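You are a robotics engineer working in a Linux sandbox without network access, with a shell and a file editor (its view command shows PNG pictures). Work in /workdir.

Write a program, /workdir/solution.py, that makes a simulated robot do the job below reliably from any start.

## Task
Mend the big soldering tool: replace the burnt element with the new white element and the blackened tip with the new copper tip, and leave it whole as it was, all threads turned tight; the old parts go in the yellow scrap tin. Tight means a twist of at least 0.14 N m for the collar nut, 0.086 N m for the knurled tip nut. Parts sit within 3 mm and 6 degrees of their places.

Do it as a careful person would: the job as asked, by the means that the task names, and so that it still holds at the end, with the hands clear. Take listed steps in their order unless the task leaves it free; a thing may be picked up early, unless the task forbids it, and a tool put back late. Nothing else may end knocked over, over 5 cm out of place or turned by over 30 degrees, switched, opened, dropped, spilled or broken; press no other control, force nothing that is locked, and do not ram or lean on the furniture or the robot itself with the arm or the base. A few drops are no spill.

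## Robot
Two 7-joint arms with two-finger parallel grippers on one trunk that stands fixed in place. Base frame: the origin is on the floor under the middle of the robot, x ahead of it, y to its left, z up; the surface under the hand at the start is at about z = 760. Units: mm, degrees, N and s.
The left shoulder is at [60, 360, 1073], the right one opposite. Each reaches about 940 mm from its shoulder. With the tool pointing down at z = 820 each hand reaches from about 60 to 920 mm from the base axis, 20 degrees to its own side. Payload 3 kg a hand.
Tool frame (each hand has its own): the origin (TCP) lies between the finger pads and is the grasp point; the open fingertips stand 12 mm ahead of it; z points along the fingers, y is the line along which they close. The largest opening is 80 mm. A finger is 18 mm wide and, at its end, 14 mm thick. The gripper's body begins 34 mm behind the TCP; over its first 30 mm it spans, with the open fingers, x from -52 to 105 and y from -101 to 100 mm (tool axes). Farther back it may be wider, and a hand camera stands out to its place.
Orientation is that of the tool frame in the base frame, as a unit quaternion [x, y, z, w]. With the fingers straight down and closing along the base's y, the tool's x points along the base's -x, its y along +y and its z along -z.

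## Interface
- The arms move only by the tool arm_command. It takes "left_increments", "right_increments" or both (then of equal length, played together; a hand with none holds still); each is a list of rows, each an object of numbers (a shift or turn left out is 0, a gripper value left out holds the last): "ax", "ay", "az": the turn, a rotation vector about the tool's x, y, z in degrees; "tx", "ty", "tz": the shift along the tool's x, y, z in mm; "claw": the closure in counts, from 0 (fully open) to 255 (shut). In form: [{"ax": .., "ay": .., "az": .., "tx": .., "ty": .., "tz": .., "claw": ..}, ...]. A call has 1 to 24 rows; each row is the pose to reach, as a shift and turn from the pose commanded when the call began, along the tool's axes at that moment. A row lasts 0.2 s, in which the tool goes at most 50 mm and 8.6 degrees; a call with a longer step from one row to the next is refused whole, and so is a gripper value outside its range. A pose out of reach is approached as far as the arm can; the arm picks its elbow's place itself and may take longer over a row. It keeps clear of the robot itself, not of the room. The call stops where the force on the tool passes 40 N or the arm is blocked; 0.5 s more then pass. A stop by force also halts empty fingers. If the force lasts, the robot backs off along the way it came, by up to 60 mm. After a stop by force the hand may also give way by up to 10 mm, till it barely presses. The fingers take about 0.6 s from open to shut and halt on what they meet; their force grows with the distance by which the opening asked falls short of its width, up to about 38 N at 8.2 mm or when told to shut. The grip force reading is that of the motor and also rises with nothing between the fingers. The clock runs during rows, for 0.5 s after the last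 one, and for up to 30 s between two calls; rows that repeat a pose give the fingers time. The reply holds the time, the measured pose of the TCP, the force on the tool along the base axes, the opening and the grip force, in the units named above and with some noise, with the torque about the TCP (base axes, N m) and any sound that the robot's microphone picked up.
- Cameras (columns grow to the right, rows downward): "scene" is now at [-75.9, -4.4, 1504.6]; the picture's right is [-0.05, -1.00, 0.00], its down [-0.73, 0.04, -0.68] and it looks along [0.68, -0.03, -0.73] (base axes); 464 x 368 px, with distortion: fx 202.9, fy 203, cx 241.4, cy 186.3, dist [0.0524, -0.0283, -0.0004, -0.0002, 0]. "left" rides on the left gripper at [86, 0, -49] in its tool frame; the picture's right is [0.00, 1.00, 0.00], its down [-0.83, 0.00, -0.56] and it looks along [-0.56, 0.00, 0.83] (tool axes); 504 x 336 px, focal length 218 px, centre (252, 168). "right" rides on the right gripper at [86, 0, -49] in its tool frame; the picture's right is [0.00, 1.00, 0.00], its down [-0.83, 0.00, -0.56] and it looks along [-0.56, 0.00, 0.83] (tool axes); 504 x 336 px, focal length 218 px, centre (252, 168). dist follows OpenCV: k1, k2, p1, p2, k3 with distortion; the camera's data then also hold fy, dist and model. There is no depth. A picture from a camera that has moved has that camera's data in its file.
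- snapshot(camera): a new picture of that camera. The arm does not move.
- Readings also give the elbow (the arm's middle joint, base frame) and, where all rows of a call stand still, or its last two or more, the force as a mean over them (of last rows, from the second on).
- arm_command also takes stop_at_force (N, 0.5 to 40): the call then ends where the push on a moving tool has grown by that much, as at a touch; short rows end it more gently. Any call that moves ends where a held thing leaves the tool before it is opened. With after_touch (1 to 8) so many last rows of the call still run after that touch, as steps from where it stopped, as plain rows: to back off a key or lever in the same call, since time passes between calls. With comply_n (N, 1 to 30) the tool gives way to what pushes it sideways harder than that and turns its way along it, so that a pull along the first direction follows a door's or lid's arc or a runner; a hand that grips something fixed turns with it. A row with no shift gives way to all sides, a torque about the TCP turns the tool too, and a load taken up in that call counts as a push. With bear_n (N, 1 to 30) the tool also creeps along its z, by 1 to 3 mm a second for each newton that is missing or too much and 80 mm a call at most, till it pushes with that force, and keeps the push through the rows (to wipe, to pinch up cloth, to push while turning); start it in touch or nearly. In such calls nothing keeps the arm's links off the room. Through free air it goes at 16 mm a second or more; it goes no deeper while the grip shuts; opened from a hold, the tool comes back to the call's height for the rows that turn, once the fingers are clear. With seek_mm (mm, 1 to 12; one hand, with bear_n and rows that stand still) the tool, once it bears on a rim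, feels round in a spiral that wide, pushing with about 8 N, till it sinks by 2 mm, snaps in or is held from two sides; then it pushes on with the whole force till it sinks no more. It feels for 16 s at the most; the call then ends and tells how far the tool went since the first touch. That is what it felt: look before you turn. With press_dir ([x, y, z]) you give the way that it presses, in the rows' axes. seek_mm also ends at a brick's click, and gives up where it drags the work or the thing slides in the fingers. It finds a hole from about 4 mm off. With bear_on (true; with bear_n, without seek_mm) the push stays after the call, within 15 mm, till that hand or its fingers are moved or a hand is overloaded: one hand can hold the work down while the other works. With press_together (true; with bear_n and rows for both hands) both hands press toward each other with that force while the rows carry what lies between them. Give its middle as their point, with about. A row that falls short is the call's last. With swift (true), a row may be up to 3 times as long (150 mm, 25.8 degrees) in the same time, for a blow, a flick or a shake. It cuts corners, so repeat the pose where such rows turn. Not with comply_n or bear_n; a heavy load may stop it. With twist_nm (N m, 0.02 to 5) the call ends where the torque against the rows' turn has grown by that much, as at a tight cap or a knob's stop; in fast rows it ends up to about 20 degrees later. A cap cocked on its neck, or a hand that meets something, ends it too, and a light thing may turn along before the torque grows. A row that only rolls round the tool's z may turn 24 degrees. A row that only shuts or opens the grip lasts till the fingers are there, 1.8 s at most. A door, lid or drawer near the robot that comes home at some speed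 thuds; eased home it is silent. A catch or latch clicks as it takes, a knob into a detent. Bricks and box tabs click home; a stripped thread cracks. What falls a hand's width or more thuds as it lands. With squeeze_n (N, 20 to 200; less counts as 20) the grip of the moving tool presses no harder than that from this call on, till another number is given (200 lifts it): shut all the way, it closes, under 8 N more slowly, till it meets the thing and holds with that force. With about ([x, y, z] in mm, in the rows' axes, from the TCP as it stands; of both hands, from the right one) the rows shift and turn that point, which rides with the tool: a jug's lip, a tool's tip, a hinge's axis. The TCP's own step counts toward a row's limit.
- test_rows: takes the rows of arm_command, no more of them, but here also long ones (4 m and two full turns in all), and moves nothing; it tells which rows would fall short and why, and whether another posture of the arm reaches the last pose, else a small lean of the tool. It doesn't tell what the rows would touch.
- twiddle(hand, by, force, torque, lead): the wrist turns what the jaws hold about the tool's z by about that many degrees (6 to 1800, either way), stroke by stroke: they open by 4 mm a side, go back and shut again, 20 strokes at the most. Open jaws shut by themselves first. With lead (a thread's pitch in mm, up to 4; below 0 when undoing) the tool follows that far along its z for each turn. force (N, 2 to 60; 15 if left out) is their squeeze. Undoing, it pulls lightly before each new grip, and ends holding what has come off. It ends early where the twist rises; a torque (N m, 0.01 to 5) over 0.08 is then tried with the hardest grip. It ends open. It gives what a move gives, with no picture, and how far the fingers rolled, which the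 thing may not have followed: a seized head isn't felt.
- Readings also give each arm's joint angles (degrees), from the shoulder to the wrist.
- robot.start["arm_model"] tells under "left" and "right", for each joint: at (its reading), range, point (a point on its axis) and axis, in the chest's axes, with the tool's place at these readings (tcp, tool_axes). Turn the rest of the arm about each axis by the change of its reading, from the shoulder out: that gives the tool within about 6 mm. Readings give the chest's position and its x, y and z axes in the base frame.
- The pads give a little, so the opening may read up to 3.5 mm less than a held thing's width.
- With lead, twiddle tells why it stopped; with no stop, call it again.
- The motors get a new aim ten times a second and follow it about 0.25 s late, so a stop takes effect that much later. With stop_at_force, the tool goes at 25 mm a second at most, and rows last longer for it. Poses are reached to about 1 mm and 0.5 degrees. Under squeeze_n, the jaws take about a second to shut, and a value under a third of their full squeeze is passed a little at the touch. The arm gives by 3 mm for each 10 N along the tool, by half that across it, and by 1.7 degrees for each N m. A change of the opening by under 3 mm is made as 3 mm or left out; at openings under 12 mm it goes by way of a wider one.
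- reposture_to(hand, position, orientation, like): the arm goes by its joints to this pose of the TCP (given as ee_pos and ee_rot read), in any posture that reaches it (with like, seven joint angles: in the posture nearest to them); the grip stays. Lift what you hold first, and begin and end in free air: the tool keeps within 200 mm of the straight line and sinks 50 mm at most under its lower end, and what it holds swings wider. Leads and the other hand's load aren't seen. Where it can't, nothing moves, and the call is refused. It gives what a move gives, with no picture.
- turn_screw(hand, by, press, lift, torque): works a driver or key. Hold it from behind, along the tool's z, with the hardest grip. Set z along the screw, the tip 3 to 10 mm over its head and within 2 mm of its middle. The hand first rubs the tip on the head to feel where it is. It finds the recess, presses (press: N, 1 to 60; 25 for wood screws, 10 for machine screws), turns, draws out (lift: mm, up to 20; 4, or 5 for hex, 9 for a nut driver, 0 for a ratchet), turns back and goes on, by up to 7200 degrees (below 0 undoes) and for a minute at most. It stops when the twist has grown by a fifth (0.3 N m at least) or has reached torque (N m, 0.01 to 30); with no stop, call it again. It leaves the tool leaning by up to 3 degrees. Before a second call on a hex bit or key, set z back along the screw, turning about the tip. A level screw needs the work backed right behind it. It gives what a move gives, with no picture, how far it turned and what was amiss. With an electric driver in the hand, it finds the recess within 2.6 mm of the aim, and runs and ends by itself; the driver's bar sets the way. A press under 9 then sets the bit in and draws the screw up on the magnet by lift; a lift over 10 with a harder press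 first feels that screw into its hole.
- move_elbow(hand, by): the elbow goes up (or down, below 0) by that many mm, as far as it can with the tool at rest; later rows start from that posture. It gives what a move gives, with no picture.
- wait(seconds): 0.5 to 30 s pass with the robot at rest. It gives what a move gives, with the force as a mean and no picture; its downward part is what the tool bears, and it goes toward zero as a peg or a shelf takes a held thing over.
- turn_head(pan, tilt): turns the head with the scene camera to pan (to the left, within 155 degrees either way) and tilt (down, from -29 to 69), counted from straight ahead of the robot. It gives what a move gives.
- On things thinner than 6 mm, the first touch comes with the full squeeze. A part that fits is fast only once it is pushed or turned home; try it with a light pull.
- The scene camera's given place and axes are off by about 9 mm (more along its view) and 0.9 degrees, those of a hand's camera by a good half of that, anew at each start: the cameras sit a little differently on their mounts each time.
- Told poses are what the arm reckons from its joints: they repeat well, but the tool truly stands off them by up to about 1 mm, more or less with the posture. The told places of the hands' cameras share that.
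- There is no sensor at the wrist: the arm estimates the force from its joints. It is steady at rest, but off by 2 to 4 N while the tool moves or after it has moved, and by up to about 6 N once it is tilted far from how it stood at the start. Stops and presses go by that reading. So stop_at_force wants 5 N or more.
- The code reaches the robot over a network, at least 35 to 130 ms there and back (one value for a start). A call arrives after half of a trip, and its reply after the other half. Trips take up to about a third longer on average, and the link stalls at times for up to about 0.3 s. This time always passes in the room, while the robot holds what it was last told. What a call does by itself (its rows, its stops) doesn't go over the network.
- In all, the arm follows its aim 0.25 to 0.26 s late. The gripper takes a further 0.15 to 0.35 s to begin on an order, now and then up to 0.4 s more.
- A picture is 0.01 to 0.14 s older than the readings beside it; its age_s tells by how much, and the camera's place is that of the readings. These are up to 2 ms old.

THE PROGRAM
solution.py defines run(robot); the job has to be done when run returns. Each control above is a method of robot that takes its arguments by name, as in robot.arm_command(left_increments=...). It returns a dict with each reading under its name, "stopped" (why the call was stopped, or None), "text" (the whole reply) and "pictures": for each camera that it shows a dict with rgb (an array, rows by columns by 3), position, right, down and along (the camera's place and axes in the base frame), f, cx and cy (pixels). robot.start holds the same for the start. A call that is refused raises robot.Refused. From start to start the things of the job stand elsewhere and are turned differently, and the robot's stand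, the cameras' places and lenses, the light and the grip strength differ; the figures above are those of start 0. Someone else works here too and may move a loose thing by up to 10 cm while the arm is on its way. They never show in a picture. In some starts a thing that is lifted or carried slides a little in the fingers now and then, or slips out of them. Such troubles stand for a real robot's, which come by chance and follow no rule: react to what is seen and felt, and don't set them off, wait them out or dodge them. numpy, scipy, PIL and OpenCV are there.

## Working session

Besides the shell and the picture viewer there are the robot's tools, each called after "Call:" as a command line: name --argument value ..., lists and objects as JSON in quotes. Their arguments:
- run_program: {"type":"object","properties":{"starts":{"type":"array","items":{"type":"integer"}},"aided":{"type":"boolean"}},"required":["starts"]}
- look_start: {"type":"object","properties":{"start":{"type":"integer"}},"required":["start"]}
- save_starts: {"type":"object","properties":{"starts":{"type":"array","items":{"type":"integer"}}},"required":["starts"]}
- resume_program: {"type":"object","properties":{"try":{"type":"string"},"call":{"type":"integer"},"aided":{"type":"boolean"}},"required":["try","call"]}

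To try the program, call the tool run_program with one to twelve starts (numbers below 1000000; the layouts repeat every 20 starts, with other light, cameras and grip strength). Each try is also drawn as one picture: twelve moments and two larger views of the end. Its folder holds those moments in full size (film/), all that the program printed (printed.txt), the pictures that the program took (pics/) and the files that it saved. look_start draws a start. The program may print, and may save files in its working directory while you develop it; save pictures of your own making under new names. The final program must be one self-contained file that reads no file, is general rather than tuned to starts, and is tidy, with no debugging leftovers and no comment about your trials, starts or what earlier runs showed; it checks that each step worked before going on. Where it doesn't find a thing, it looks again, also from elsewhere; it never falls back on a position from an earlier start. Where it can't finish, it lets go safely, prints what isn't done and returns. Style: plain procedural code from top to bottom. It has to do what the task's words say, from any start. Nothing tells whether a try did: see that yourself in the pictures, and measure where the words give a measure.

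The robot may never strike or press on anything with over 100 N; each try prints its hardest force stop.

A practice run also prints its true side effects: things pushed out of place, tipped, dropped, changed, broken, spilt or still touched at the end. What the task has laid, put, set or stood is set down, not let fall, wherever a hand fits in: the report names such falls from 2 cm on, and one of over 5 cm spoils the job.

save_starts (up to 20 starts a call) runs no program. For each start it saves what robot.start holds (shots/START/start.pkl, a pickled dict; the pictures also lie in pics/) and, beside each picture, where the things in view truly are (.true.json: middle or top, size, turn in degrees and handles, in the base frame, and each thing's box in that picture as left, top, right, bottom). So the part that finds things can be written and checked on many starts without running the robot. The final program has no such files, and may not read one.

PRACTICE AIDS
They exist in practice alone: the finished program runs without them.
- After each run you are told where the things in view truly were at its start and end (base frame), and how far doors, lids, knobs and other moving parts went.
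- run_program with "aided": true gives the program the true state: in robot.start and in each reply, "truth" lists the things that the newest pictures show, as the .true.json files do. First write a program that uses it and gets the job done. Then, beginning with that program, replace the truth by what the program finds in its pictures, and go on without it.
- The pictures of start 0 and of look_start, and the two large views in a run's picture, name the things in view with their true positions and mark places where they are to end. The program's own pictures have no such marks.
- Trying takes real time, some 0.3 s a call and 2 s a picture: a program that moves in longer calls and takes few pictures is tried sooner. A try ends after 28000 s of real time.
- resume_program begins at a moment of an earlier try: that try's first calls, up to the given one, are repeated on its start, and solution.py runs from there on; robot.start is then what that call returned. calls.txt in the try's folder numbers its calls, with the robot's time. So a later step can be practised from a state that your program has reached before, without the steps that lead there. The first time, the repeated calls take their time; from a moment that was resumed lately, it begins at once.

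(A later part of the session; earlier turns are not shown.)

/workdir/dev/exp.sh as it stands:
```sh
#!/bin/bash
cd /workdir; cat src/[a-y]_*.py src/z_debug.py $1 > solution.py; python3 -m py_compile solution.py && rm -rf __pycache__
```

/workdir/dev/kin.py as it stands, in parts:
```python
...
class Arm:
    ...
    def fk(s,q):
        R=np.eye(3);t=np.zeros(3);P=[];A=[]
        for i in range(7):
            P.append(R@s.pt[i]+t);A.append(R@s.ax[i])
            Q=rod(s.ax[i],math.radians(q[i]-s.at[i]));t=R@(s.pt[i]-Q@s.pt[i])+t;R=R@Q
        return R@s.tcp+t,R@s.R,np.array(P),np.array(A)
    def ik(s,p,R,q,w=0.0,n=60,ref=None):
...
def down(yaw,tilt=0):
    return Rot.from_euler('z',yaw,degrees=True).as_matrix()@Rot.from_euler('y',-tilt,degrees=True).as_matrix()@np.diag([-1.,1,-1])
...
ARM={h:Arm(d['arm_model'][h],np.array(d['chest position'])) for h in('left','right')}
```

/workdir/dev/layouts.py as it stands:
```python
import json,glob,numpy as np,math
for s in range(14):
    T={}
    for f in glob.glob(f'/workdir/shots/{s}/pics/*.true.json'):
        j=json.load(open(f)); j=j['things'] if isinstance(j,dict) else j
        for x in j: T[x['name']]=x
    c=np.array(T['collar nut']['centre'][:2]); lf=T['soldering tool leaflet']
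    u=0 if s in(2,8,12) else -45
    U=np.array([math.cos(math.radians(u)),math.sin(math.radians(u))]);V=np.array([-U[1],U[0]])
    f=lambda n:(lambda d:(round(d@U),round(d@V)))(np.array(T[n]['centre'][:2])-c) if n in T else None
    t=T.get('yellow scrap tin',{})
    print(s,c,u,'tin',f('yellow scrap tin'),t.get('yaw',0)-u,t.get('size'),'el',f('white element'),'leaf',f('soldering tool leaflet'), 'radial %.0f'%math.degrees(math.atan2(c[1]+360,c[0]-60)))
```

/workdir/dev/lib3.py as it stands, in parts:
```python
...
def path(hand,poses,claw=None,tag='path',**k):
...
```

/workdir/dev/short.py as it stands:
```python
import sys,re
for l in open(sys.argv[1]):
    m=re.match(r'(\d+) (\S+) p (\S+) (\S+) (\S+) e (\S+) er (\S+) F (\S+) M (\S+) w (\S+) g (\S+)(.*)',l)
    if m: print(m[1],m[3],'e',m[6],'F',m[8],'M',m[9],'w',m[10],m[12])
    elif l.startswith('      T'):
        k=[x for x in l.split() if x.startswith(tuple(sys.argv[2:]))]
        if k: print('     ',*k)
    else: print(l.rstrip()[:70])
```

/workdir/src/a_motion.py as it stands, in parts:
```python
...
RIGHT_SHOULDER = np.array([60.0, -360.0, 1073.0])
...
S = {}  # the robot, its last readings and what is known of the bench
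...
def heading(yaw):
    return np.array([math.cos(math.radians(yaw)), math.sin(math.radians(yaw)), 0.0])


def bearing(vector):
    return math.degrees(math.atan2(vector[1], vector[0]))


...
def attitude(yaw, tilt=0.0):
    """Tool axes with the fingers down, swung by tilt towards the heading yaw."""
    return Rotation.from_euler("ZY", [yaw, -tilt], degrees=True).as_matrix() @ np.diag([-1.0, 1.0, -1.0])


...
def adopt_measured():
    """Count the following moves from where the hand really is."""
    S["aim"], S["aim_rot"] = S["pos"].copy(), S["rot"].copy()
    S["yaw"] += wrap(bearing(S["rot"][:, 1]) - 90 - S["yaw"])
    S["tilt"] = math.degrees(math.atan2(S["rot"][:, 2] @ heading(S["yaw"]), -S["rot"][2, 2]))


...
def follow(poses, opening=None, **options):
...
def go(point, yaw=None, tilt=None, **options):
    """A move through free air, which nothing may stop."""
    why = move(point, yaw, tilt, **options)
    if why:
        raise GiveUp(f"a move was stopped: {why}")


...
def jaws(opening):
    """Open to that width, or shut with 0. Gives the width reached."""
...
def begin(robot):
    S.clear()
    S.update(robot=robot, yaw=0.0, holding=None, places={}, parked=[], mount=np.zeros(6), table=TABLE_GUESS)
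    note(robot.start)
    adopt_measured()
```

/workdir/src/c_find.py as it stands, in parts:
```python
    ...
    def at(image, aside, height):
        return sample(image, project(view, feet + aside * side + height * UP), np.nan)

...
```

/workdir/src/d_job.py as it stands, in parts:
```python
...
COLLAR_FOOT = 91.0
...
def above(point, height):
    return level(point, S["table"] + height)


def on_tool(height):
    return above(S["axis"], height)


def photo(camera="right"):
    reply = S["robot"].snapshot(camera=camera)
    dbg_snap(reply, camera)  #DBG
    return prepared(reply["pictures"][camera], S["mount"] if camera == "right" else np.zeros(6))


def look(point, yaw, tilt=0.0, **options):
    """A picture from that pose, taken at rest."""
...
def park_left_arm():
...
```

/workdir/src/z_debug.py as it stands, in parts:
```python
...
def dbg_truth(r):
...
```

```bash
cd /workdir; cat > dev/k3.py <<'E'
import sys; sys.path.insert(0,'dev')
from kin import *
A=ARM['right']
print(A.rng.T, A.at); print(A.fk(A.at)[2], A.fk(A.at)[0])
for T,u in (((450,-50),0),((636,-141),-45),((530,-35),-45),((530,-177),-45)):
    phi=math.degrees(math.atan2(T[1]+360,T[0]-60))
    print(T,u,'phi',round(phi))
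    for name,off,tilt in (('camdown65',0,65),('camup80',-180,-80),('camup80b',180,-80)):
        q=A.at.copy()
        p=np.array([*T,1020.]); y0=u+110
        for y in np.linspace(0,y0+off,12): q,e=A.ik(p,down(y),q,w=.1,ref=A.at)
        for t in np.linspace(0,tilt,8): q,e=A.ik(p,down(y0+off,t),q,w=.1,ref=A.at)
        for z in np.linspace(1020,872,5): p[2]=z; q,e=A.ik(p,down(y0+off,tilt),q,w=.1,ref=A.at)
        q0=q.copy(); rows=[]
        for d in (-20,20):
            q=q0.copy()
            for k in range(0 if d<0 else 1,4 if d<0 else 2):
                y=y0+d*k
                for s in np.linspace(-.75,0,4): q,e=A.ik(p,down(y+d*s*(k>0)+off,tilt),q,w=.05)
                P=A.fk(q)[2]; U=np.array([math.cos(math.radians(u)),math.sin(math.radians(u)),0])
                rows.append((y,'   %s rel u %4d rel phi %4d'%(name,y-u,y-phi),q.round(),'%.3f'%e,'elbow',P[3].round(),'wrist u,z',round((P[5]-p)@U),round(P[5][2])))
        for r in sorted(rows,key=lambda r:r[0]): print(*r[1:])
E
python3 dev/k3.py
```

```text
[[-164.  -99. -164.    6. -164.  -33. -209.]
 [ 164.   99.  164.  174.  164.  179.  119.]] [  5.   -3.7   3.2 113.7   0.2  70.    8.1]
[[  60.1 -359.9 1072.9]
 [  60.1 -359.9 1072.9]
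 [  40.  -361.6 1388.3]
 [ 121.5 -350.  1393.5]
 [ 506.7 -295.1 1339.6]
 [ 506.7 -295.1 1339.6]
 [ 593.8 -282.8 1232.6]] [ 593.8 -282.8 1132.6]
(450, -50) 0 phi 38
   camdown65 rel u   50 rel phi   11 [  20.   11.   15.  149.  161.   44. -176.] 0.000 elbow [ 181. -294. 1369.] wrist u,z -102 1039
   camdown65 rel u   70 rel phi   31 [  -3.   14.   31.  146.  129.   45. -167.] 0.000 elbow [ 208. -324. 1362.] wrist u,z -70 1037
   camdown65 rel u   90 rel phi   51 [  -9.   18.   33.  142.   98.   49. -157.] 0.000 elbow [ 231. -341. 1351.] wrist u,z -34 1033
   camdown65 rel u  110 rel phi   71 [  -6.   23.   27.  134.   73.   59. -150.] 0.000 elbow [ 254. -342. 1335.] wrist u,z 12 1028
   camdown65 rel u  130 rel phi   91 [  -5.   30.   26.  123.   51.   70. -146.] 0.000 elbow [ 283. -343. 1311.] wrist u,z 63 1025
   camup80 rel u   50 rel phi   11 [-36.  34.  59. 152. 154.  58. -22.] 0.000 elbow [ 274. -427. 1311.] wrist u,z -97 988
   camup80 rel u   70 rel phi   31 [-16.  23.  37. 148. 127.  61.   2.] 0.000 elbow [ 250. -361. 1339.] wrist u,z -68 995
   camup80 rel u   90 rel phi   51 [ -7.  24.  25. 141. 100.  66.  15.] 0.000 elbow [ 261. -349. 1330.] wrist u,z -22 992
   camup80 rel u  110 rel phi   71 [ -2.  29.  18. 131.  77.  75.  23.] 0.000 elbow [ 283. -342. 1311.] wrist u,z 32 988
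   camup80 rel u  130 rel phi   91 [  1.  36.  16. 118.  58.  85.  29.] 0.000 elbow [ 309. -331. 1282.] wrist u,z 90 984
   camup80b rel u   50 rel phi   11 [ 100.  -99. -122.  145. -164.   28. -118.] 0.490 elbow [ 184. -647.  980.] wrist u,z -77 872
   camup80b rel u   70 rel phi   31 [ 113.  -99. -118.  131. -164.    1. -135.] 0.136 elbow [ 249. -612.  986.] wrist u,z -5 858
   camup80b rel u   90 rel phi   51 [ 103.  -99. -122.  143.  -75.   18. -209.] 0.522 elbow [ 196. -642.  980.] wrist u,z -71 863
   camup80b rel u  110 rel phi   71 [ 100.  -99. -114.  138.  -60.   44. -209.] 0.913 elbow [ 186. -649.  990.] wrist u,z -21 896
   camup80b rel u  130 rel phi   91 [ 109.  -99. -104.  127.  -50.   65. -209.] 1.089 elbow [ 236. -626. 1004.] wrist u,z 55 944
(636, -141) -45 phi 21
   camdown65 rel u   50 rel phi  -15 [104.  88. -72. 122. 164.  24. -74.] 0.000 elbow [  60.  -34. 1059.] wrist u,z -192 938
   camdown65 rel u   70 rel phi    4 [  65.   32.  -42.  128.  164.   38. -151.] 0.079 elbow [ 204. -188. 1310.] wrist u,z -92 1029
   camdown65 rel u   90 rel phi   24 [  15.   24.    2.  126.  138.   40. -160.] 0.000 elbow [ 257. -305. 1328.] wrist u,z -31 1034
   camdown65 rel u  110 rel phi   44 [   7.   27.    5.  123.  109.   49. -149.] 0.000 elbow [ 273. -327. 1318.] wrist u,z 11 1028
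   camdown65 rel u  130 rel phi   64 [   4.   31.    3.  116.   84.   61. -143.] 0.000 elbow [ 294. -338. 1300.] wrist u,z 61 1023
   camup80 rel u   50 rel phi  -15 [-62.  99.  70. 134. 164.  70. -86.] 0.071 elbow [ 274. -594.  995.] wrist u,z -61 915
   camup80 rel u   70 rel phi    4 [-46.  53.  59. 131. 164.  51. -39.] 0.033 elbow [ 304. -509. 1231.] wrist u,z -14 976
   camup80 rel u   90 rel phi   24 [-28.  36.  40. 128. 138.  48.  -2.] 0.000 elbow [ 294. -424. 1291.] wrist u,z 4 995
   camup80 rel u  110 rel phi   44 [-16.  34.  25. 123. 110.  57.  18.] 0.000 elbow [ 299. -394. 1293.] wrist u,z 39 990
   camup80 rel u  130 rel phi   64 [-12.  38.  18. 114.  85.  69.  30.] 0.000 elbow [ 317. -390. 1272.] wrist u,z 89 983
   camup80b rel u   50 rel phi  -15 [ 96.  99. -69. 135.  14. -33. -89.] 0.288 elbow [103. -46. 995.] wrist u,z -72 913
   camup80b rel u   70 rel phi    4 [ -21.   55.   37.  142.  -12.  -33. -209.] 1.044 elbow [ 355. -417. 1202.] wrist u,z -141 861
   camup80b rel u   90 rel phi   24 [ -37.   67.   44.  130.  -42.  -33. -209.] 0.450 elbow [ 347. -502. 1140.] wrist u,z -55 840
   camup80b rel u  110 rel phi   44 [ -69.   99.   68.  123.  -76.    6. -209.] 0.240 elbow [ 242. -619.  992.] wrist u,z 51 877
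   camup80b rel u  130 rel phi   64 [ -73.   99.   77.  120.  -60.   32. -209.] 0.648 elbow [ 229. -631. 1005.] wrist u,z 109 938
(530, -35) -45 phi 35
   camdown65 rel u   50 rel phi  -29 [124.  90. -68. 124. 146.  10. -46.] 0.000 elbow [ -51.  -55. 1040.] wrist u,z -186 904
   camdown65 rel u   70 rel phi   -9 [127.  92. -72. 134. 164.  35. -74.] 0.061 elbow [ -65.  -60. 1036.] wrist u,z -147 938
   camdown65 rel u   90 rel phi   10 [  56.   20.  -23.  136.  162.   42. -163.] 0.000 elbow [ 185. -229. 1345.] wrist u,z -25 1036
   camdown65 rel u  110 rel phi   30 [  35.   20.   -7.  135.  131.   47. -157.] 0.000 elbow [ 216. -263. 1343.] wrist u,z 20 1033
   camdown65 rel u  130 rel phi   50 [  26.   23.   -4.  130.  103.   56. -150.] 0.000 elbow [ 240. -276. 1332.] wrist u,z 66 1029
   camup80 rel u   50 rel phi  -29 [-46.  99.  67. 143. 164.  94. -84.] 0.062 elbow [ 328. -528.  992.] wrist u,z -59 918
   camup80 rel u   70 rel phi   -9 [-54.  92.  67. 141. 164.  64. -81.] 0.040 elbow [ 308. -568. 1032.] wrist u,z 13 922
   camup80 rel u   90 rel phi   10 [-24.  35.  50. 139. 158.  55. -19.] 0.000 elbow [ 292. -396. 1300.] wrist u,z 28 990
   camup80 rel u  110 rel phi   30 [ -8.  28.  31. 136. 130.  57.   6.] 0.000 elbow [ 275. -347. 1319.] wrist u,z 57 994
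   camup80 rel u  130 rel phi   50 [ -5.  31.  24. 129. 102.  62.  19.] 0.000 elbow [ 288. -346. 1306.] wrist u,z 100 990
   camup80b rel u   50 rel phi  -29 [ 130.   99.  -67.  121.  152.    4. -209.] 0.308 elbow [-79. -76. 992.] wrist u,z -224 870
   camup80b rel u   70 rel phi   -9 [ 143.   99.  -66.  134.  164.   28. -209.] 0.700 elbow [-140. -116.  991.] wrist u,z -238 889
   camup80b rel u   90 rel phi   10 [ 151.   99.  -60.  145.  164.   50. -209.] 0.998 elbow [-174. -151.  982.] wrist u,z -211 881
   camup80b rel u  110 rel phi   30 [ 146.   99.  -58.  151.  164.   72. -209.] 1.291 elbow [-152. -130.  981.] wrist u,z -147 893
   camup80b rel u  130 rel phi   50 [ 122.   99.  -65.  149.  164.  105. -209.] 1.547 elbow [-40. -61. 989.] wrist u,z -38 924
(530, -177) -45 phi 21
   camdown65 rel u   50 rel phi  -16 [126.  95. -67. 143. 164.  29. -61.] 0.018 elbow [ -59.  -62. 1013.] wrist u,z -191 921
   camdown65 rel u   70 rel phi    3 [  43.   11.  -22.  149.  164.   45. -173.] 0.169 elbow [ 181. -288. 1367.] wrist u,z -62 1038
   camdown65 rel u   90 rel phi   23 [  16.   12.   -2.  147.  142.   48. -166.] 0.000 elbow [ 199. -321. 1366.] wrist u,z -22 1037
   camdown65 rel u  110 rel phi   43 [   9.   14.   -0.  144.  112.   55. -157.] 0.000 elbow [ 217. -335. 1358.] wrist u,z 21 1033
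   camdown65 rel u  130 rel phi   63 [   5.   19.   -1.  136.   87.   64. -153.] 0.000 elbow [ 241. -344. 1344.] wrist u,z 68 1030
   camup80 rel u   50 rel phi  -16 [-71.  87.  63. 154. 164.  78. -78.] 0.001 elbow [ 232. -637. 1052.] wrist u,z -63 927
   camup80 rel u   70 rel phi    3 [-57.  42.  62. 152. 163.  61. -34.] 0.000 elbow [ 253. -522. 1281.] wrist u,z -19 980
   camup80 rel u   90 rel phi   23 [-24.  20.  31. 150. 140.  64.   0.] 0.000 elbow [ 238. -391. 1345.] wrist u,z 0 995
   camup80 rel u  110 rel phi   43 [-13.  22.  16. 143. 113.  68.  12.] 0.000 elbow [ 250. -381. 1338.] wrist u,z 47 993
   camup80 rel u  130 rel phi   63 [-11.  26.  10. 134.  88.  75.  21.] 0.000 elbow [ 272. -385. 1320.] wrist u,z 98 989
   camup80b rel u   50 rel phi  -16 [ 145.  -31. -124.  154. -164.   79.  -26.] 0.021 elbow [ 263. -419. 1322.] wrist u,z -92 986
   camup80b rel u   70 rel phi    3 [  91.  -99. -119.  149. -164.   42.  -99.] 0.604 elbow [ 140. -664.  984.] wrist u,z 10 901
   camup80b rel u   90 rel phi   23 [  91.  -99. -118.  135. -164.   11. -133.] 0.267 elbow [ 136. -665.  985.] wrist u,z 99 865
   camup80b rel u  110 rel phi   43 [  95.  -99. -124.  141.  -84.    3. -209.] 0.221 elbow [ 153. -658.  978.] wrist u,z 34 847
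   camup80b rel u  130 rel phi   63 [  83.  -99. -117.  140.  -65.   34. -209.] 0.788 elbow [  97. -673.  986.] wrist u,z 100 884
```

```bash
cd /workdir
cat > dev/exp3.py <<'E'

def heard(): return ''.join(l.split(':',1)[1].strip() for l in S['reply']['text'].split('\n') if 'heard' in l) or '.'
def at_side(head, lift, back=0):
    yaw, tilt = head - 180, -75.0
    return on_tool(COLLAR_FOOT + 20 + lift) - 3 * heading(head) - back * attitude(yaw, tilt)[:, 2], yaw, tilt
def swing2(a, b, la, lb, **o):
    count = max(1, math.ceil(abs(b - a) / 7))
    return follow([at_side(a + (b - a) * k, la + (lb - la) * k) for k in np.arange(1, count + 1) / count], **o)
def run(robot):
    begin(robot); dbg_truth(robot.start)
    park_left_arm()
    if 'collar nut' not in _T: photo('scene')
    S['axis']=np.array(_T['collar nut']['centre']); S['table']=760; S['radial']=bearing(S['axis']-RIGHT_SHOULDER)
    S['ahead'] = 0 if S['axis'][0] < 470 else -45
    low, high = S['radial'] + 25, S['ahead'] + 155
    print('sector', low, high)
    def q(): return np.round(S['reply']['right_joint angles']), np.round(S['reply']['right_elbow'])
    p, yaw, tilt = at_side(high, 0, 70)
    try:
        go(above(p, 330), S['radial'] - 70, 0, opening=58); print(*q())
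        go(above(p, 330), yaw, -40); print(*q())
        go(above(p, 260), yaw, tilt); print(*q())
        look(p, yaw, tilt); print(*q())
        go(*at_side(high, 0, 20)); adopt_measured()
        go(*at_side(high, 0), step=5, stop_at_force=12); print(heard(), *q())
        photo()
        print(swing2(high, low, 0, 0), heard(), *q())
        lift = 0; o = []
        for k in range(5):
            jaws(0); o.append(heard())
            o.append(swing2(low, high, lift, lift + (high - low) / 180) or ''); lift += (high - low) / 180; o.append(heard())
            jaws(54); o.append(heard())
            if k < 4: o.append(swing2(high, low, lift, lift) or '')
            o.append(heard() + '|')
        print('undo', ''.join(o), *q()); photo(); o = []
        res = 0
        for k in range(10):
            jaws(0); o.append(heard())
            why = swing2(high, low, lift, max(0, lift - (high - low) / 180), twist_nm=0.6); o.append(heard())
            res = res + 1 if why else 0
            now = S['yaw'] + 180; lift = max(0, lift - (high - now) / 180); o.append('%d' % (high - now))
            jaws(54); o.append(heard())
            swing2(now, high, lift, lift); o.append(heard() + '|')
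            if res == 3: break
        print('tighten', ''.join(o), *q()); photo()
        go(*at_side(high, 0, 70)); go(above(S['aim'], 260)); print(heard())
    except GiveUp as e:
        print('GIVEUP', e, *q())
E
dev/exp.sh dev/exp3.py; python3 dev/layouts.py 2>/dev/null | head -30
```

```text
0 [ 566. -141.] -45 tin None 45 None el (30, 100) leaf (204, -28) radial 23
1 [495. -71.] -45 tin None 45 None el (30, 100) leaf (204, -27) radial 34
2 [450. -50.] 0 tin (-41, 193) -96.0 [120.0, 75.0, 22.0] el (30, 100) leaf (204, -27) radial 38
3 [ 636. -141.] -45 tin (-68, 160) -90.0 [120.0, 75.0, 22.0] el (30, 100) leaf (204, -28) radial 21
4 [ 601. -106.] -45 tin (-58, 141) 196.0 [120.0, 75.0, 22.0] el (30, 100) leaf (204, -27) radial 25
5 [530. -35.] -45 tin None 45 None el (30, 100) leaf (204, -28) radial 35
6 [495. -71.] -45 tin None 45 None el (30, 100) leaf (195, -30) radial 34
7 [ 566. -142.] -45 tin (-69, 161) -90.0 [120.0, 75.0, 22.0] el (30, 100) leaf (204, -27) radial 23
8 [ 450. -150.] 0 tin (-29, 210) 89.0 [120.0, 75.0, 22.0] el (30, 100) leaf (204, -27) radial 28
9 [495. -71.] -45 tin (-68, 160) -90.0 [120.0, 75.0, 22.0] el (30, 100) leaf (204, -27) radial 34
10 [530. -35.] -45 tin (-66, 115) 221.0 [120.0, 75.0, 22.0] el (30, 100) leaf (204, -28) radial 35
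11 [ 530. -177.] -45 tin None 45 None el (30, 100) leaf (204, -27) radial 21
12 [450. -50.] 0 tin None 0 None el (30, 100) leaf (204, -27) radial 38
13 [566. -71.] -45 tin None 45 None el (30, 100) leaf (204, -27) radial 30
```

Call:
run_program --starts '[2,3,5,11]' --aided true

```text
start 2: the program ran to its end; ended at 8 s after 5 calls; force stops 0; side effects: bi leaflet is still touched; picture: runs/031_start2/film.png
truly, at the start (base frame, mm): steel barrel middle [450.0, -50.0, 907.0], turned -90.0 degrees; vented heat shield middle [450.0, -50.0, 894.0], turned -90.0 degrees; copper tip middle [480.0, 90.0, 790.0], turned 90.0 degrees; white element middle [480.0, 50.0, 793.0], turned 90.0 degrees; collar nut middle [450.0, -50.0, 867.0], turned -90.0 degrees; knurled tip nut middle [450.0, -50.0, 936.0], turned -90.0 degrees; scrap top [409.0, 143.0, 764.0], turned -96.0 degrees; dispenser cold tap lever middle [651.0, 225.0, 1021.0], turned to -0.0 degrees (shut 0.0, open 25.0); dispenser hot tap lever middle [651.0, 335.0, 1021.0], turned to -0.0 degrees (shut 0.0, open 25.0); white water dispenser middle [768.0, 280.0, 1056.0], turned 90.0 degrees; soldering tool leaflet middle [654.0, -77.0, 888.0], turned -90.0 degrees; yellow scrap tin middle [409.0, 143.0, 771.0], turned -96.0 degrees
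truly, at the end (base frame, mm): steel barrel middle [450.0, -50.0, 907.0], turned -90.0 degrees; vented heat shield middle [450.0, -50.0, 894.0], turned -90.0 degrees; copper tip middle [480.0, 90.0, 790.0], turned 90.0 degrees; tip sleeve middle [450.0, -50.0, 949.0], turned -90.0 degrees; white element middle [480.0, 50.0, 793.0], turned 90.0 degrees; collar nut middle [450.0, -50.0, 867.0], turned -90.0 degrees; knurled tip nut middle [450.0, -50.0, 936.0], turned -90.0 degrees; blackened tip middle [450.0, -50.0, 951.0], turned -90.0 degrees; scrap top [409.0, 143.0, 764.0], turned -96.0 degrees; soldering tool leaflet middle [655.0, -77.0, 889.0], turned -90.0 degrees; dispenser hot tap lever middle [651.0, 335.0, 1021.0], turned to -0.0 degrees (shut 0.0, open 25.0); dispenser cold tap lever middle [651.0, 225.0, 1021.0], turned to -0.0 degrees (shut 0.0, open 25.0); yellow scrap tin middle [409.0, 143.0, 771.0], turned -96.0 degrees; white water dispenser middle [768.0, 280.0, 1056.0], turned 90.0 degrees
truly, parts that move: dispenser cold tap lever turns from 0 (shut) to 25 (open) degrees: -0 at the start, -0 to -0 on the way, -0 at the end; dispenser hot tap lever turns from 0 (shut) to 25 (open) degrees: -0 at the start, -0 to -0 on the way, -0 at the end
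sector 63.480198248343015 155
[ 14.  -4.  17. 120.   1.  64.  62.] [ 111. -322. 1393.]
[  9.  14.  13. 100.  26.  96.  44.] [ 207. -318. 1362.]
[  3.  36.  14.  89.  40. 115.  41.] [ 308. -325. 1283.]
GIVEUP a move was stopped: stopped in row 3 (right hand): the arm was blocked (hand on something outside); the commanded pose is now the measured one [  4.  37.  14.  89.  39. 113.  39.] [ 313. -324. 1276.]

start 3: the program ran to its end; ended at 10 s after 5 calls; force stops 0; side effects: bi leaflet is still touched; picture: runs/031_start3/film.png
truly, at the start (base frame, mm): steel barrel middle [636.0, -141.0, 907.0], turned -135.0 degrees; vented heat shield middle [636.0, -141.0, 894.0], turned -135.0 degrees; copper tip middle [757.0, -64.0, 790.0], turned 45.0 degrees; tip sleeve middle [636.0, -141.0, 949.0], turned -135.0 degrees; white element middle [728.0, -92.0, 793.0], turned 45.0 degrees; collar nut middle [636.0, -141.0, 867.0], turned -135.0 degrees; knurled tip nut middle [636.0, -141.0, 936.0], turned -135.0 degrees; blackened tip middle [636.0, -141.0, 951.0], turned -135.0 degrees; scrap top [701.0, 20.0, 764.0], turned -135.0 degrees; yellow scrap tin middle [701.0, 20.0, 771.0], turned -135.0 degrees; soldering tool leaflet middle [761.0, -305.0, 888.0], turned -135.0 degrees; dispenser cold tap lever middle [973.0, -89.0, 1021.0], turned to -0.0 degrees (shut 0.0, open 25.0)
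truly, at the end (base frame, mm): steel barrel middle [636.0, -141.0, 907.0], turned -135.0 degrees; vented heat shield middle [636.0, -141.0, 894.0], turned -135.0 degrees; copper tip middle [757.0, -64.0, 790.0], turned 45.0 degrees; tip sleeve middle [636.0, -141.0, 949.0], turned -135.0 degrees; white element middle [728.0, -92.0, 793.0], turned 45.0 degrees; collar nut middle [636.0, -141.0, 867.0], turned -135.0 degrees; knurled tip nut middle [636.0, -141.0, 936.0], turned -135.0 degrees; blackened tip middle [636.0, -141.0, 951.0], turned -135.0 degrees; scrap top [701.0, 20.0, 764.0], turned -135.0 degrees; soldering tool leaflet middle [762.0, -305.0, 889.0], turned -135.0 degrees; yellow scrap tin middle [701.0, 20.0, 771.0], turned -135.0 degrees; dispenser hot tap lever middle [1051.0, -11.0, 1021.0], turned to -0.0 degrees (shut 0.0, open 25.0); white water dispenser middle [1095.0, -133.0, 1056.0], turned 45.0 degrees
truly, parts that move: dispenser cold tap lever turns from 0 (shut) to 25 (open) degrees: -0 at the start, -0 to -0 on the way, -0 at the end; dispenser hot tap lever turns from 0 (shut) to 25 (open) degrees: -0 at the start, -0 to -0 on the way, -0 at the end
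sector 45.81722075310992 110
[  0.  12.  15. 101.  -4.  68.  66.] [ 203. -337. 1366.]
[-10.  18.  16.  95.  34.  80.  65.] [ 236. -369. 1348.]
[-19.  35.  19.  93.  56.  93.  51.] [ 300. -415. 1287.]
GIVEUP a move was stopped: stopped in row 3 (right hand): the arm was blocked (hand on something outside); the commanded pose is now the measured one [-19.  37.  19.  93.  55.  92.  49.] [ 306. -416. 1280.]

start 5: the program ran to its end; ended at 9 s after 5 calls; force stops 1, the hardest at 40 N; side effects: none; picture: runs/031_start5/film.png
truly, at the start (base frame, mm): steel barrel middle [530.0, -35.0, 907.0], turned -135.0 degrees; vented heat shield middle [530.0, -35.0, 894.0], turned -135.0 degrees; copper tip middle [651.0, 42.0, 790.0], turned 45.0 degrees; tip sleeve middle [530.0, -35.0, 949.0], turned -135.0 degrees; white element middle [622.0, 14.0, 793.0], turned 45.0 degrees; collar nut middle [530.0, -35.0, 867.0], turned -135.0 degrees; knurled tip nut middle [530.0, -35.0, 936.0], turned -135.0 degrees; blackened tip middle [530.0, -35.0, 951.0], turned -135.0 degrees; scrap top [523.0, 73.0, 764.0], turned -174.0 degrees; soldering tool leaflet middle [655.0, -199.0, 888.0], turned -135.0 degrees; dispenser cold tap lever middle [867.0, 17.0, 1021.0], turned to -0.0 degrees (shut 0.0, open 25.0); black plant pot middle [940.0, -378.0, 1015.0], turned 80.0 degrees; black plant pot middle [940.0, -378.0, 1006.0], turned 50.0 degrees; black plant pot middle [940.0, -378.0, 996.0], turned 110.0 degrees; black plant pot middle [940.0, -378.0, 986.0], turned 80.0 degrees; black plant pot middle [940.0, -378.0, 976.0], turned 50.0 degrees
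truly, at the end (base frame, mm): steel barrel middle [530.0, -35.0, 907.0], turned -135.0 degrees; vented heat shield middle [530.0, -35.0, 894.0], turned -135.0 degrees; copper tip middle [651.0, 42.0, 790.0], turned 45.0 degrees; tip sleeve middle [530.0, -35.0, 949.0], turned -135.0 degrees; white element middle [622.0, 14.0, 793.0], turned 45.0 degrees; collar nut middle [530.0, -35.0, 867.0], turned -135.0 degrees; knurled tip nut middle [530.0, -35.0, 936.0], turned -135.0 degrees; blackened tip middle [530.0, -35.0, 951.0], turned -135.0 degrees; scrap top [523.0, 73.0, 764.0], turned -174.0 degrees; soldering tool leaflet middle [656.0, -199.0, 889.0], turned -135.0 degrees; yellow scrap tin middle [523.0, 73.0, 771.0], turned -174.0 degrees; dispenser cold tap lever middle [867.0, 17.0, 1021.0], turned to -0.0 degrees (shut 0.0, open 25.0); dispenser hot tap lever middle [945.0, 95.0, 1021.0], turned to -0.0 degrees (shut 0.0, open 25.0)
truly, parts that move: dispenser cold tap lever turns from 0 (shut) to 25 (open) degrees: -0 at the start, -0 to -0 on the way, -0 at the end; dispenser hot tap lever turns from 0 (shut) to 25 (open) degrees: -0 at the start, -0 to -0 on the way, -0 at the end
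sector 59.66344585350069 110
[ 16.   1.  12. 115.  -0.  64.  64.] [ 138. -320. 1388.]
[  9.   3.   7. 116.  43.  70.  67.] [ 154. -335. 1385.]
[  2.  18.   6. 117.  69.  87.  44.] [ 234. -345. 1349.]
GIVEUP a move was stopped: stopped in row 2 (right hand): the force on the tool passed its limit at 40 N (the readings are from after the stop); the commanded pose is now the measured one [  2.  19.   6. 117.  69.  86.  42.] [ 242. -345. 1344.]

start 11: the program ran to its end; ended at 11 s after 5 calls; force stops 0; side effects: none; picture: runs/031_start11/film.png
truly, at the start (base frame, mm): steel barrel middle [530.0, -177.0, 907.0], turned -135.0 degrees; vented heat shield middle [530.0, -177.0, 894.0], turned -135.0 degrees; copper tip middle [651.0, -99.0, 790.0], turned 45.0 degrees; tip sleeve middle [530.0, -177.0, 949.0], turned -135.0 degrees; white element middle [622.0, -127.0, 793.0], turned 45.0 degrees; collar nut middle [530.0, -177.0, 867.0], turned -135.0 degrees; knurled tip nut middle [530.0, -177.0, 936.0], turned -135.0 degrees; blackened tip middle [530.0, -177.0, 951.0], turned -135.0 degrees; scrap top [572.0, -37.0, 764.0], turned -33.0 degrees; soldering tool leaflet middle [655.0, -340.0, 888.0], turned -135.0 degrees; black plant pot middle [940.0, -519.0, 1055.0], turned 50.0 degrees
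truly, at the end (base frame, mm): steel barrel middle [530.0, -177.0, 907.0], turned -135.0 degrees; vented heat shield middle [530.0, -177.0, 894.0], turned -135.0 degrees; copper tip middle [651.0, -99.0, 790.0], turned 45.0 degrees; tip sleeve middle [530.0, -177.0, 949.0], turned -135.0 degrees; white element middle [622.0, -127.0, 793.0], turned 45.0 degrees; collar nut middle [530.0, -177.0, 867.0], turned -135.0 degrees; knurled tip nut middle [530.0, -177.0, 936.0], turned -135.0 degrees; blackened tip middle [530.0, -177.0, 951.0], turned -135.0 degrees; scrap top [572.0, -37.0, 764.0], turned -33.0 degrees; soldering tool leaflet middle [656.0, -340.0, 888.0], turned -135.0 degrees; yellow scrap tin middle [572.0, -37.0, 771.0], turned -33.0 degrees; dispenser cold tap lever middle [867.0, -124.0, 1021.0], turned to -0.0 degrees (shut 0.0, open 25.0); dispenser hot tap lever middle [945.0, -47.0, 1021.0], turned to -0.0 degrees (shut 0.0, open 25.0)
truly, parts that move: dispenser cold tap lever turns from 0 (shut) to 25 (open) degrees: -0 at the start, -0 to -0 on the way, -0 at the end; dispenser hot tap lever turns from 0 (shut) to 25 (open) degrees: -0 at the start, -0 to -0 on the way, -0 at the end
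sector 46.274033184493945 110
[ -6.  -8.  18. 125.   3.  63.  60.] [  96. -337. 1397.]
[-10.  -0.  10. 119.  38.  80.  57.] [ 141. -360. 1389.]
[-16.  18.   8. 116.  58.  97.  40.] [ 233. -397. 1347.]
GIVEUP a move was stopped: stopped in row 3 (right hand): the arm was blocked (hand on something outside); the commanded pose is now the measured one [-16.  18.   8. 116.  58.  96.  39.] [ 234. -397. 1347.]
```

```bash
cd /workdir; ls runs/031_start2 runs/031_start2/film; python3 dev/short.py runs/031_start2/log.txt xx | tail -5
```

```text
runs/031_start2:
calls.txt
film
film.png
log.txt
pics
printed.txt
solution.py
views.pk

runs/031_start2/film:
00_0s.png
01_0s.png
02_0s.png
03_5s.png
04_5s.png
05_5s.png
06_5s.png
07_5s.png
08_5s.png
09_8s.png
10_8s.png
11_8s.png
3 513.2,-79.9,1020.2 e -0.8,-0.1,0.2 F -0.6,-1.3,1.7 M -0.23,-0.17,0.02 w 58.0 
4 517.6,-79.3,1002.7 e 0,0,0 F -0.3,-1,0.7 M -0.08,-0.17,-0.11 w 58.0 
     | the right wrist leant on something, up to 35 N
     | hardest press of base, trunk or arm so far: 31 N
     | stopped in row 3 (right hand): the arm was blocked (hand on som
```

View /workdir/runs/031_start2/film.png

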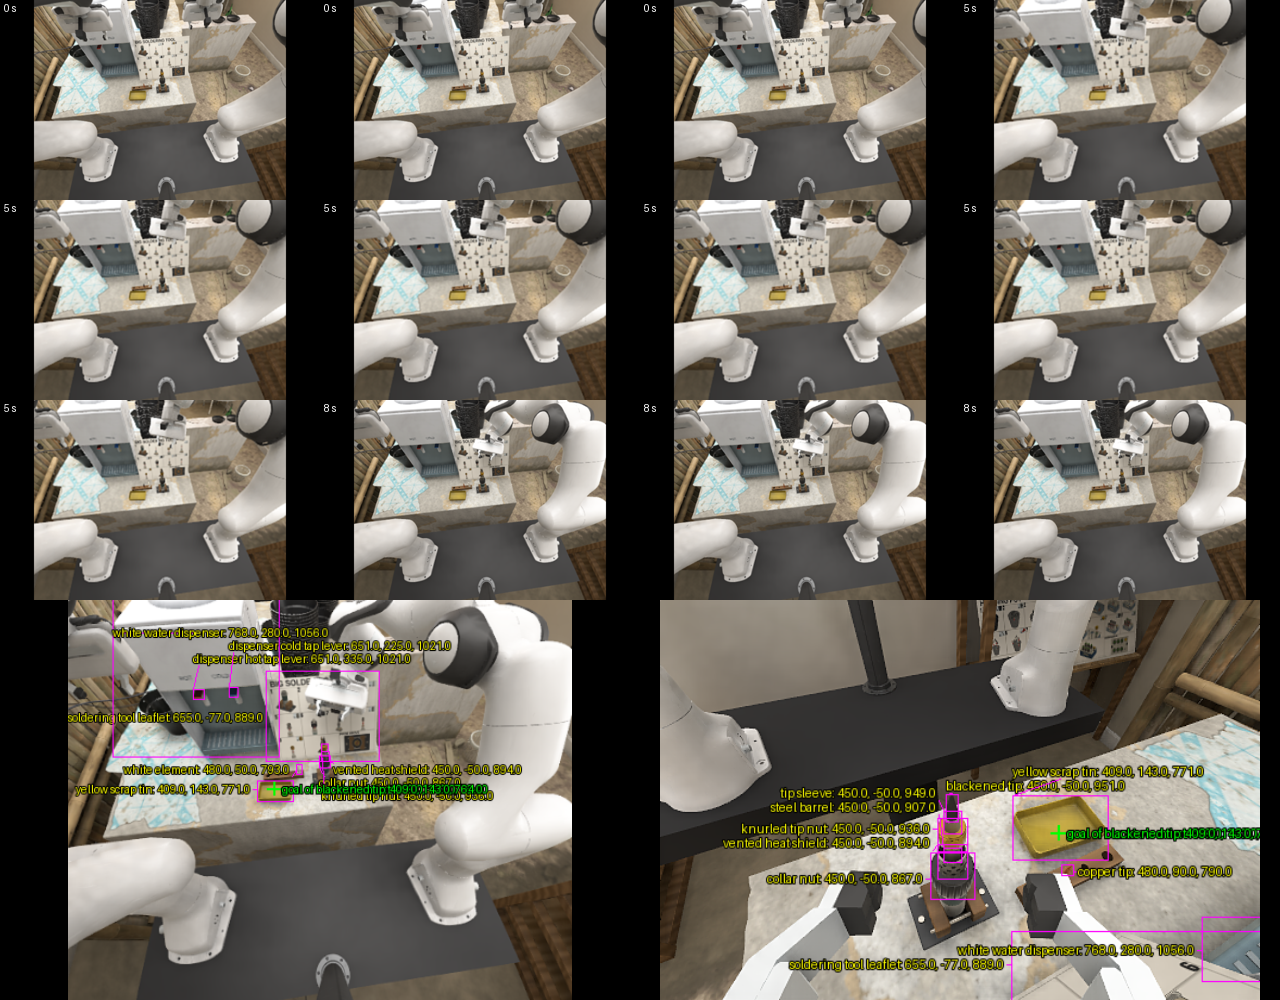

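```bash
cd /workdir; grep -c "leant\|hardest press" runs/02[1-9]*/log.txt | grep -v ":0"; cat > dev/k3.py <<'E'
import sys; sys.path.insert(0,'dev')
from kin import *
A=ARM['right']
for T,u in (((450,-50),0),((450,-150),0),((636,-141),-45),((530,-35),-45),((530,-177),-45)):
    phi=math.degrees(math.atan2(T[1]+360,T[0]-60))
    print(T,u,'phi',round(phi))
    for name,off,tilt in (('camup75',180,-75),('camdn70',0,70)):
        q=A.at.copy()
        p=np.array([*T,1020.]); y0=phi-90
        for y in np.linspace(0,y0+off,12): q,e=A.ik(p,down(y),q,w=.1,ref=A.at)
        for t in np.linspace(0,tilt,8): q,e=A.ik(p,down(y0+off,t),q,w=.1,ref=A.at)
        for z in np.linspace(1020,872,5): p[2]=z; q,e=A.ik(p,down(y0+off,tilt),q,w=.1,ref=A.at)
        q0=q.copy(); rows=[]
        for d in (-30,30):
            q=q0.copy()
            for k in range(0 if d<0 else 1,3):
                y=y0+d*k
                for s in np.linspace(-.75,0,4): q,e=A.ik(p,down(y+d*s*(k>0)+off,tilt),q,w=.05)
                P=A.fk(q)[2]; U=np.array([math.cos(math.radians(u)),math.sin(math.radians(u)),0])
                rows.append((y,'   %s rel u %4d rel phi %4d'%(name,y-u,y-phi),q.round(),'%.3f'%e,'elbow',P[3].round(),'wrist u,z',round((P[5]-p)@U),round(P[5][2])))
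        for r in sorted(rows,key=lambda r:r[0]): print(*r[1:])
E
python3 dev/k3.py
```

```text
(450, -50) 0 phi 38
   camup75 rel u -111 rel phi -150 [ 46.  54.   4.  77. -25. 122. -16.] 0.000 elbow [ 269. -139. 1193.] wrist u,z 43 1007
   camup75 rel u  -81 rel phi -120 [ 48.  43.   9.  98. -46. 108. -23.] 0.000 elbow [ 234. -145. 1247.] wrist u,z -61 1004
   camup75 rel u  -51 rel phi  -90 [ 49.  32.  12. 119. -68.  91. -25.] 0.000 elbow [ 203. -170. 1297.] wrist u,z -141 1003
   camup75 rel u  -21 rel phi  -60 [ 49.  22.   9. 138. -96.  75. -21.] 0.000 elbow [ 176. -204. 1335.] wrist u,z -178 1005
   camup75 rel u    8 rel phi  -30 [  52.   15.   -1.  149. -133.   64.  -11.] 0.000 elbow [ 160. -234. 1357.] wrist u,z -173 1009
   camdn70 rel u -111 rel phi -150 [ 96.  90. -78.  81.  29. 119. 117.] 0.000 elbow [ 105.  -37. 1057.] wrist u,z -6 981
   camdn70 rel u  -81 rel phi -120 [115.  84. -73. 103.  18.  88. 108.] 0.000 elbow [  -0.  -39. 1082.] wrist u,z -110 968
   camdn70 rel u  -51 rel phi  -90 [131.  82. -72. 126.  15.  53. 100.] 0.000 elbow [ -87.  -69. 1091.] wrist u,z -186 957
   camdn70 rel u  -21 rel phi  -60 [139.  84. -67. 145.  27.  14.  84.] 0.000 elbow [-131.  -95. 1073.] wrist u,z -216 934
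   camdn70 rel u    8 rel phi  -30 [125.  75. -60. 155.  24. -33.  72.] 0.078 elbow [ -62.  -60. 1117.] wrist u,z -190 917
(450, -150) 0 phi 28
   camup75 rel u -121 rel phi -150 [ 34.  45.   5.  94. -23. 115. -12.] 0.000 elbow [ 287. -196. 1241.] wrist u,z 78 1009
   camup75 rel u  -91 rel phi -120 [ 38.  37.  10. 110. -44. 104. -19.] 0.000 elbow [ 251. -192. 1278.] wrist u,z -23 1006
   camup75 rel u  -61 rel phi  -90 [ 40.  27.  12. 129. -66.  90. -21.] 0.000 elbow [ 214. -209. 1318.] wrist u,z -112 1005
   camup75 rel u  -31 rel phi  -60 [ 41.  17.  11. 146. -94.  77. -17.] 0.000 elbow [ 180. -237. 1351.] wrist u,z -165 1007
   camup75 rel u   -1 rel phi  -30 [  42.   10.    1.  159. -132.   67.   -9.] 0.000 elbow [ 160. -267. 1370.] wrist u,z -178 1010
   camdn70 rel u -121 rel phi -150 [ 97.  88. -77.  97.  29. 114. 115.] 0.000 elbow [ 103.  -36. 1063.] wrist u,z 28 978
   camdn70 rel u  -91 rel phi -120 [114.  84. -74. 115.  21.  85. 107.] 0.000 elbow [   4.  -38. 1084.] wrist u,z -79 967
   camdn70 rel u  -61 rel phi  -90 [130.  82. -71. 136.  19.  52.  99.] 0.000 elbow [ -83.  -67. 1092.] wrist u,z -167 956
   camdn70 rel u  -31 rel phi  -60 [139.  83. -64. 153.  33.  15.  83.] 0.000 elbow [-130.  -94. 1075.] wrist u,z -215 932
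   camdn70 rel u   -1 rel phi  -30 [123.  76. -58. 164.  23. -33.  79.] 0.100 elbow [ -56.  -57. 1108.] wrist u,z -203 928
(636, -141) -45 phi 21
   camup75 rel u  -84 rel phi -150 [ 37.  91. -39.  14.   0. 145. -43.] 0.158 elbow [ 344. -213. 1004.] wrist u,z -93 990
   camup75 rel u  -54 rel phi -120 [ 40.  64.  -5.  61. -44. 114. -41.] 0.000 elbow [ 311. -162. 1138.] wrist u,z -154 990
   camup75 rel u  -24 rel phi  -90 [ 42.  45.  -4.  95. -65.  88. -38.] 0.000 elbow [ 274. -175. 1236.] wrist u,z -188 992
   camup75 rel u    5 rel phi  -60 [ 45.  34.  -9. 117. -92.  66. -31.] 0.000 elbow [ 243. -198. 1290.] wrist u,z -175 999
   camup75 rel u   35 rel phi  -30 [  52.   29.  -23.  127. -131.   49.  -12.] 0.000 elbow [ 221. -207. 1313.] wrist u,z -133 1009
   camdn70 rel u  -84 rel phi -150 [ 48.  86. -60.  34.  17. 134. 119.] 0.344 elbow [ 327. -173. 1055.] wrist u,z -88 1009
   camdn70 rel u  -54 rel phi -120 [ 73.  87. -72.  67.  14. 100. 111.] 0.000 elbow [ 225.  -78. 1063.] wrist u,z -174 972
   camdn70 rel u  -24 rel phi  -90 [ 94.  84. -72. 101.  10.  59. 101.] 0.000 elbow [ 117.  -38. 1080.] wrist u,z -208 958
   camdn70 rel u    5 rel phi  -60 [104.  86. -71. 124.  18.  18.  86.] 0.000 elbow [  61.  -33. 1066.] wrist u,z -187 937
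   camdn70 rel u   35 rel phi  -30 [ 90.  72. -57. 132.  32. -31.  52.] 0.000 elbow [ 130.  -46. 1130.] wrist u,z -133 891
(530, -35) -45 phi 35
   camup75 rel u  -70 rel phi -150 [ 51.  83. -21.  26. -15. 140. -36.] 0.001 elbow [ 287. -128. 1036.] wrist u,z -110 994
   camup75 rel u  -40 rel phi -120 [ 50.  54.   2.  78. -46. 111. -33.] 0.000 elbow [ 255. -126. 1191.] wrist u,z -169 997
   camup75 rel u  -10 rel phi  -90 [ 50.  40.   4. 105. -68.  90. -32.] 0.000 elbow [ 225. -152. 1263.] wrist u,z -186 997
   camup75 rel u   19 rel phi  -60 [ 52.  29.  -0. 125. -95.  71. -27.] 0.000 elbow [ 200. -184. 1310.] wrist u,z -156 1001
   camup75 rel u   49 rel phi  -30 [  56.   23.  -12.  136. -133.   56.  -13.] 0.000 elbow [ 183. -206. 1334.] wrist u,z -100 1008
   camdn70 rel u  -70 rel phi -150 [ 72.  98. -91.  44.  42. 136. 119.] 0.027 elbow [ 237.  -89. 1029.] wrist u,z -132 985
   camdn70 rel u  -40 rel phi -120 [ 97.  86. -73.  84.  16.  94. 109.] 0.000 elbow [  97.  -35. 1072.] wrist u,z -194 970
   camdn70 rel u  -10 rel phi  -90 [115.  83. -72. 112.  12.  56. 100.] 0.000 elbow [  -3.  -40. 1085.] wrist u,z -202 958
   camdn70 rel u   19 rel phi  -60 [124.  86. -70. 132.  21.  16.  85.] 0.000 elbow [ -55.  -54. 1068.] wrist u,z -156 936
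   camdn70 rel u   49 rel phi  -30 [110.  72. -58. 141.  29. -33.  59.] 0.019 elbow [  20.  -41. 1130.] wrist u,z -79 900
(530, -177) -45 phi 21
   camup75 rel u  -83 rel phi -150 [ 32.  55.  -2.  75. -22. 122. -19.] 0.000 elbow [ 320. -198. 1187.] wrist u,z -48 1006
   camup75 rel u  -53 rel phi -120 [ 36.  44.   3.  96. -44. 106. -26.] 0.000 elbow [ 282. -192. 1244.] wrist u,z -137 1002
   camup75 rel u  -23 rel phi  -90 [ 38.  32.   5. 118. -66.  89. -26.] 0.000 elbow [ 244. -208. 1296.] wrist u,z -180 1002
   camup75 rel u    6 rel phi  -60 [ 39.  22.   2. 137. -94.  73. -22.] 0.000 elbow [ 211. -234. 1334.] wrist u,z -174 1005
   camup75 rel u   36 rel phi  -29 [  43.   16.   -9.  148. -133.   62.  -10.] 0.000 elbow [ 190. -258. 1355.] wrist u,z -134 1009
   camdn70 rel u  -83 rel phi -150 [ 78.  90. -78.  78.  29. 120. 117.] 0.000 elbow [ 205.  -68. 1056.] wrist u,z -97 981
   camdn70 rel u  -53 rel phi -120 [ 97.  85. -74. 102.  19.  88. 108.] 0.000 elbow [ 102.  -36. 1078.] wrist u,z -177 968
   camdn70 rel u  -23 rel phi  -90 [113.  83. -72. 125.  16.  53.  99.] 0.000 elbow [   9.  -38. 1085.] wrist u,z -209 956
   camdn70 rel u    6 rel phi  -60 [121.  85. -67. 144.  28.  14.  82.] 0.000 elbow [ -41.  -49. 1069.] wrist u,z -188 932
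   camdn70 rel u   36 rel phi  -29 [107.  75. -60. 154.  23. -33.  72.] 0.070 elbow [  36.  -37. 1116.] wrist u,z -115 917
```

```bash
cd /workdir; python3 - <<'E'
s=open('dev/exp3.py').read()
s=s.replace("yaw, tilt = head - 180, -75.0","yaw, tilt = head + 180, -75.0").replace("COLLAR_FOOT + 20","COLLAR_FOOT + 23")
s=s.replace("low, high = S['radial'] + 25, S['ahead'] + 155","low, high = S['radial'] - 125, S['radial'] - 35")
s=s.replace("p, yaw, tilt = at_side(high, 0, 70)","mid = (low + high) / 2; p, yaw, tilt = at_side(mid, 0, 70)")
s=s.replace("S['radial'] - 70, 0, opening=58","yaw, 0, opening=58")
s=s.replace("at_side(high, 0, 20)","at_side(mid, 0, 20)").replace("go(*at_side(high, 0), step","go(*at_side(mid, 0), step").replace("print(swing2(high, low, 0, 0)","print(swing2(mid, low, 0, 0)")
s=s.replace("now = S['yaw'] + 180","now = S['yaw'] - 180")
open('dev/exp3.py','w').write(s)
E
dev/exp.sh dev/exp3.py
```

```text
(no output)
```

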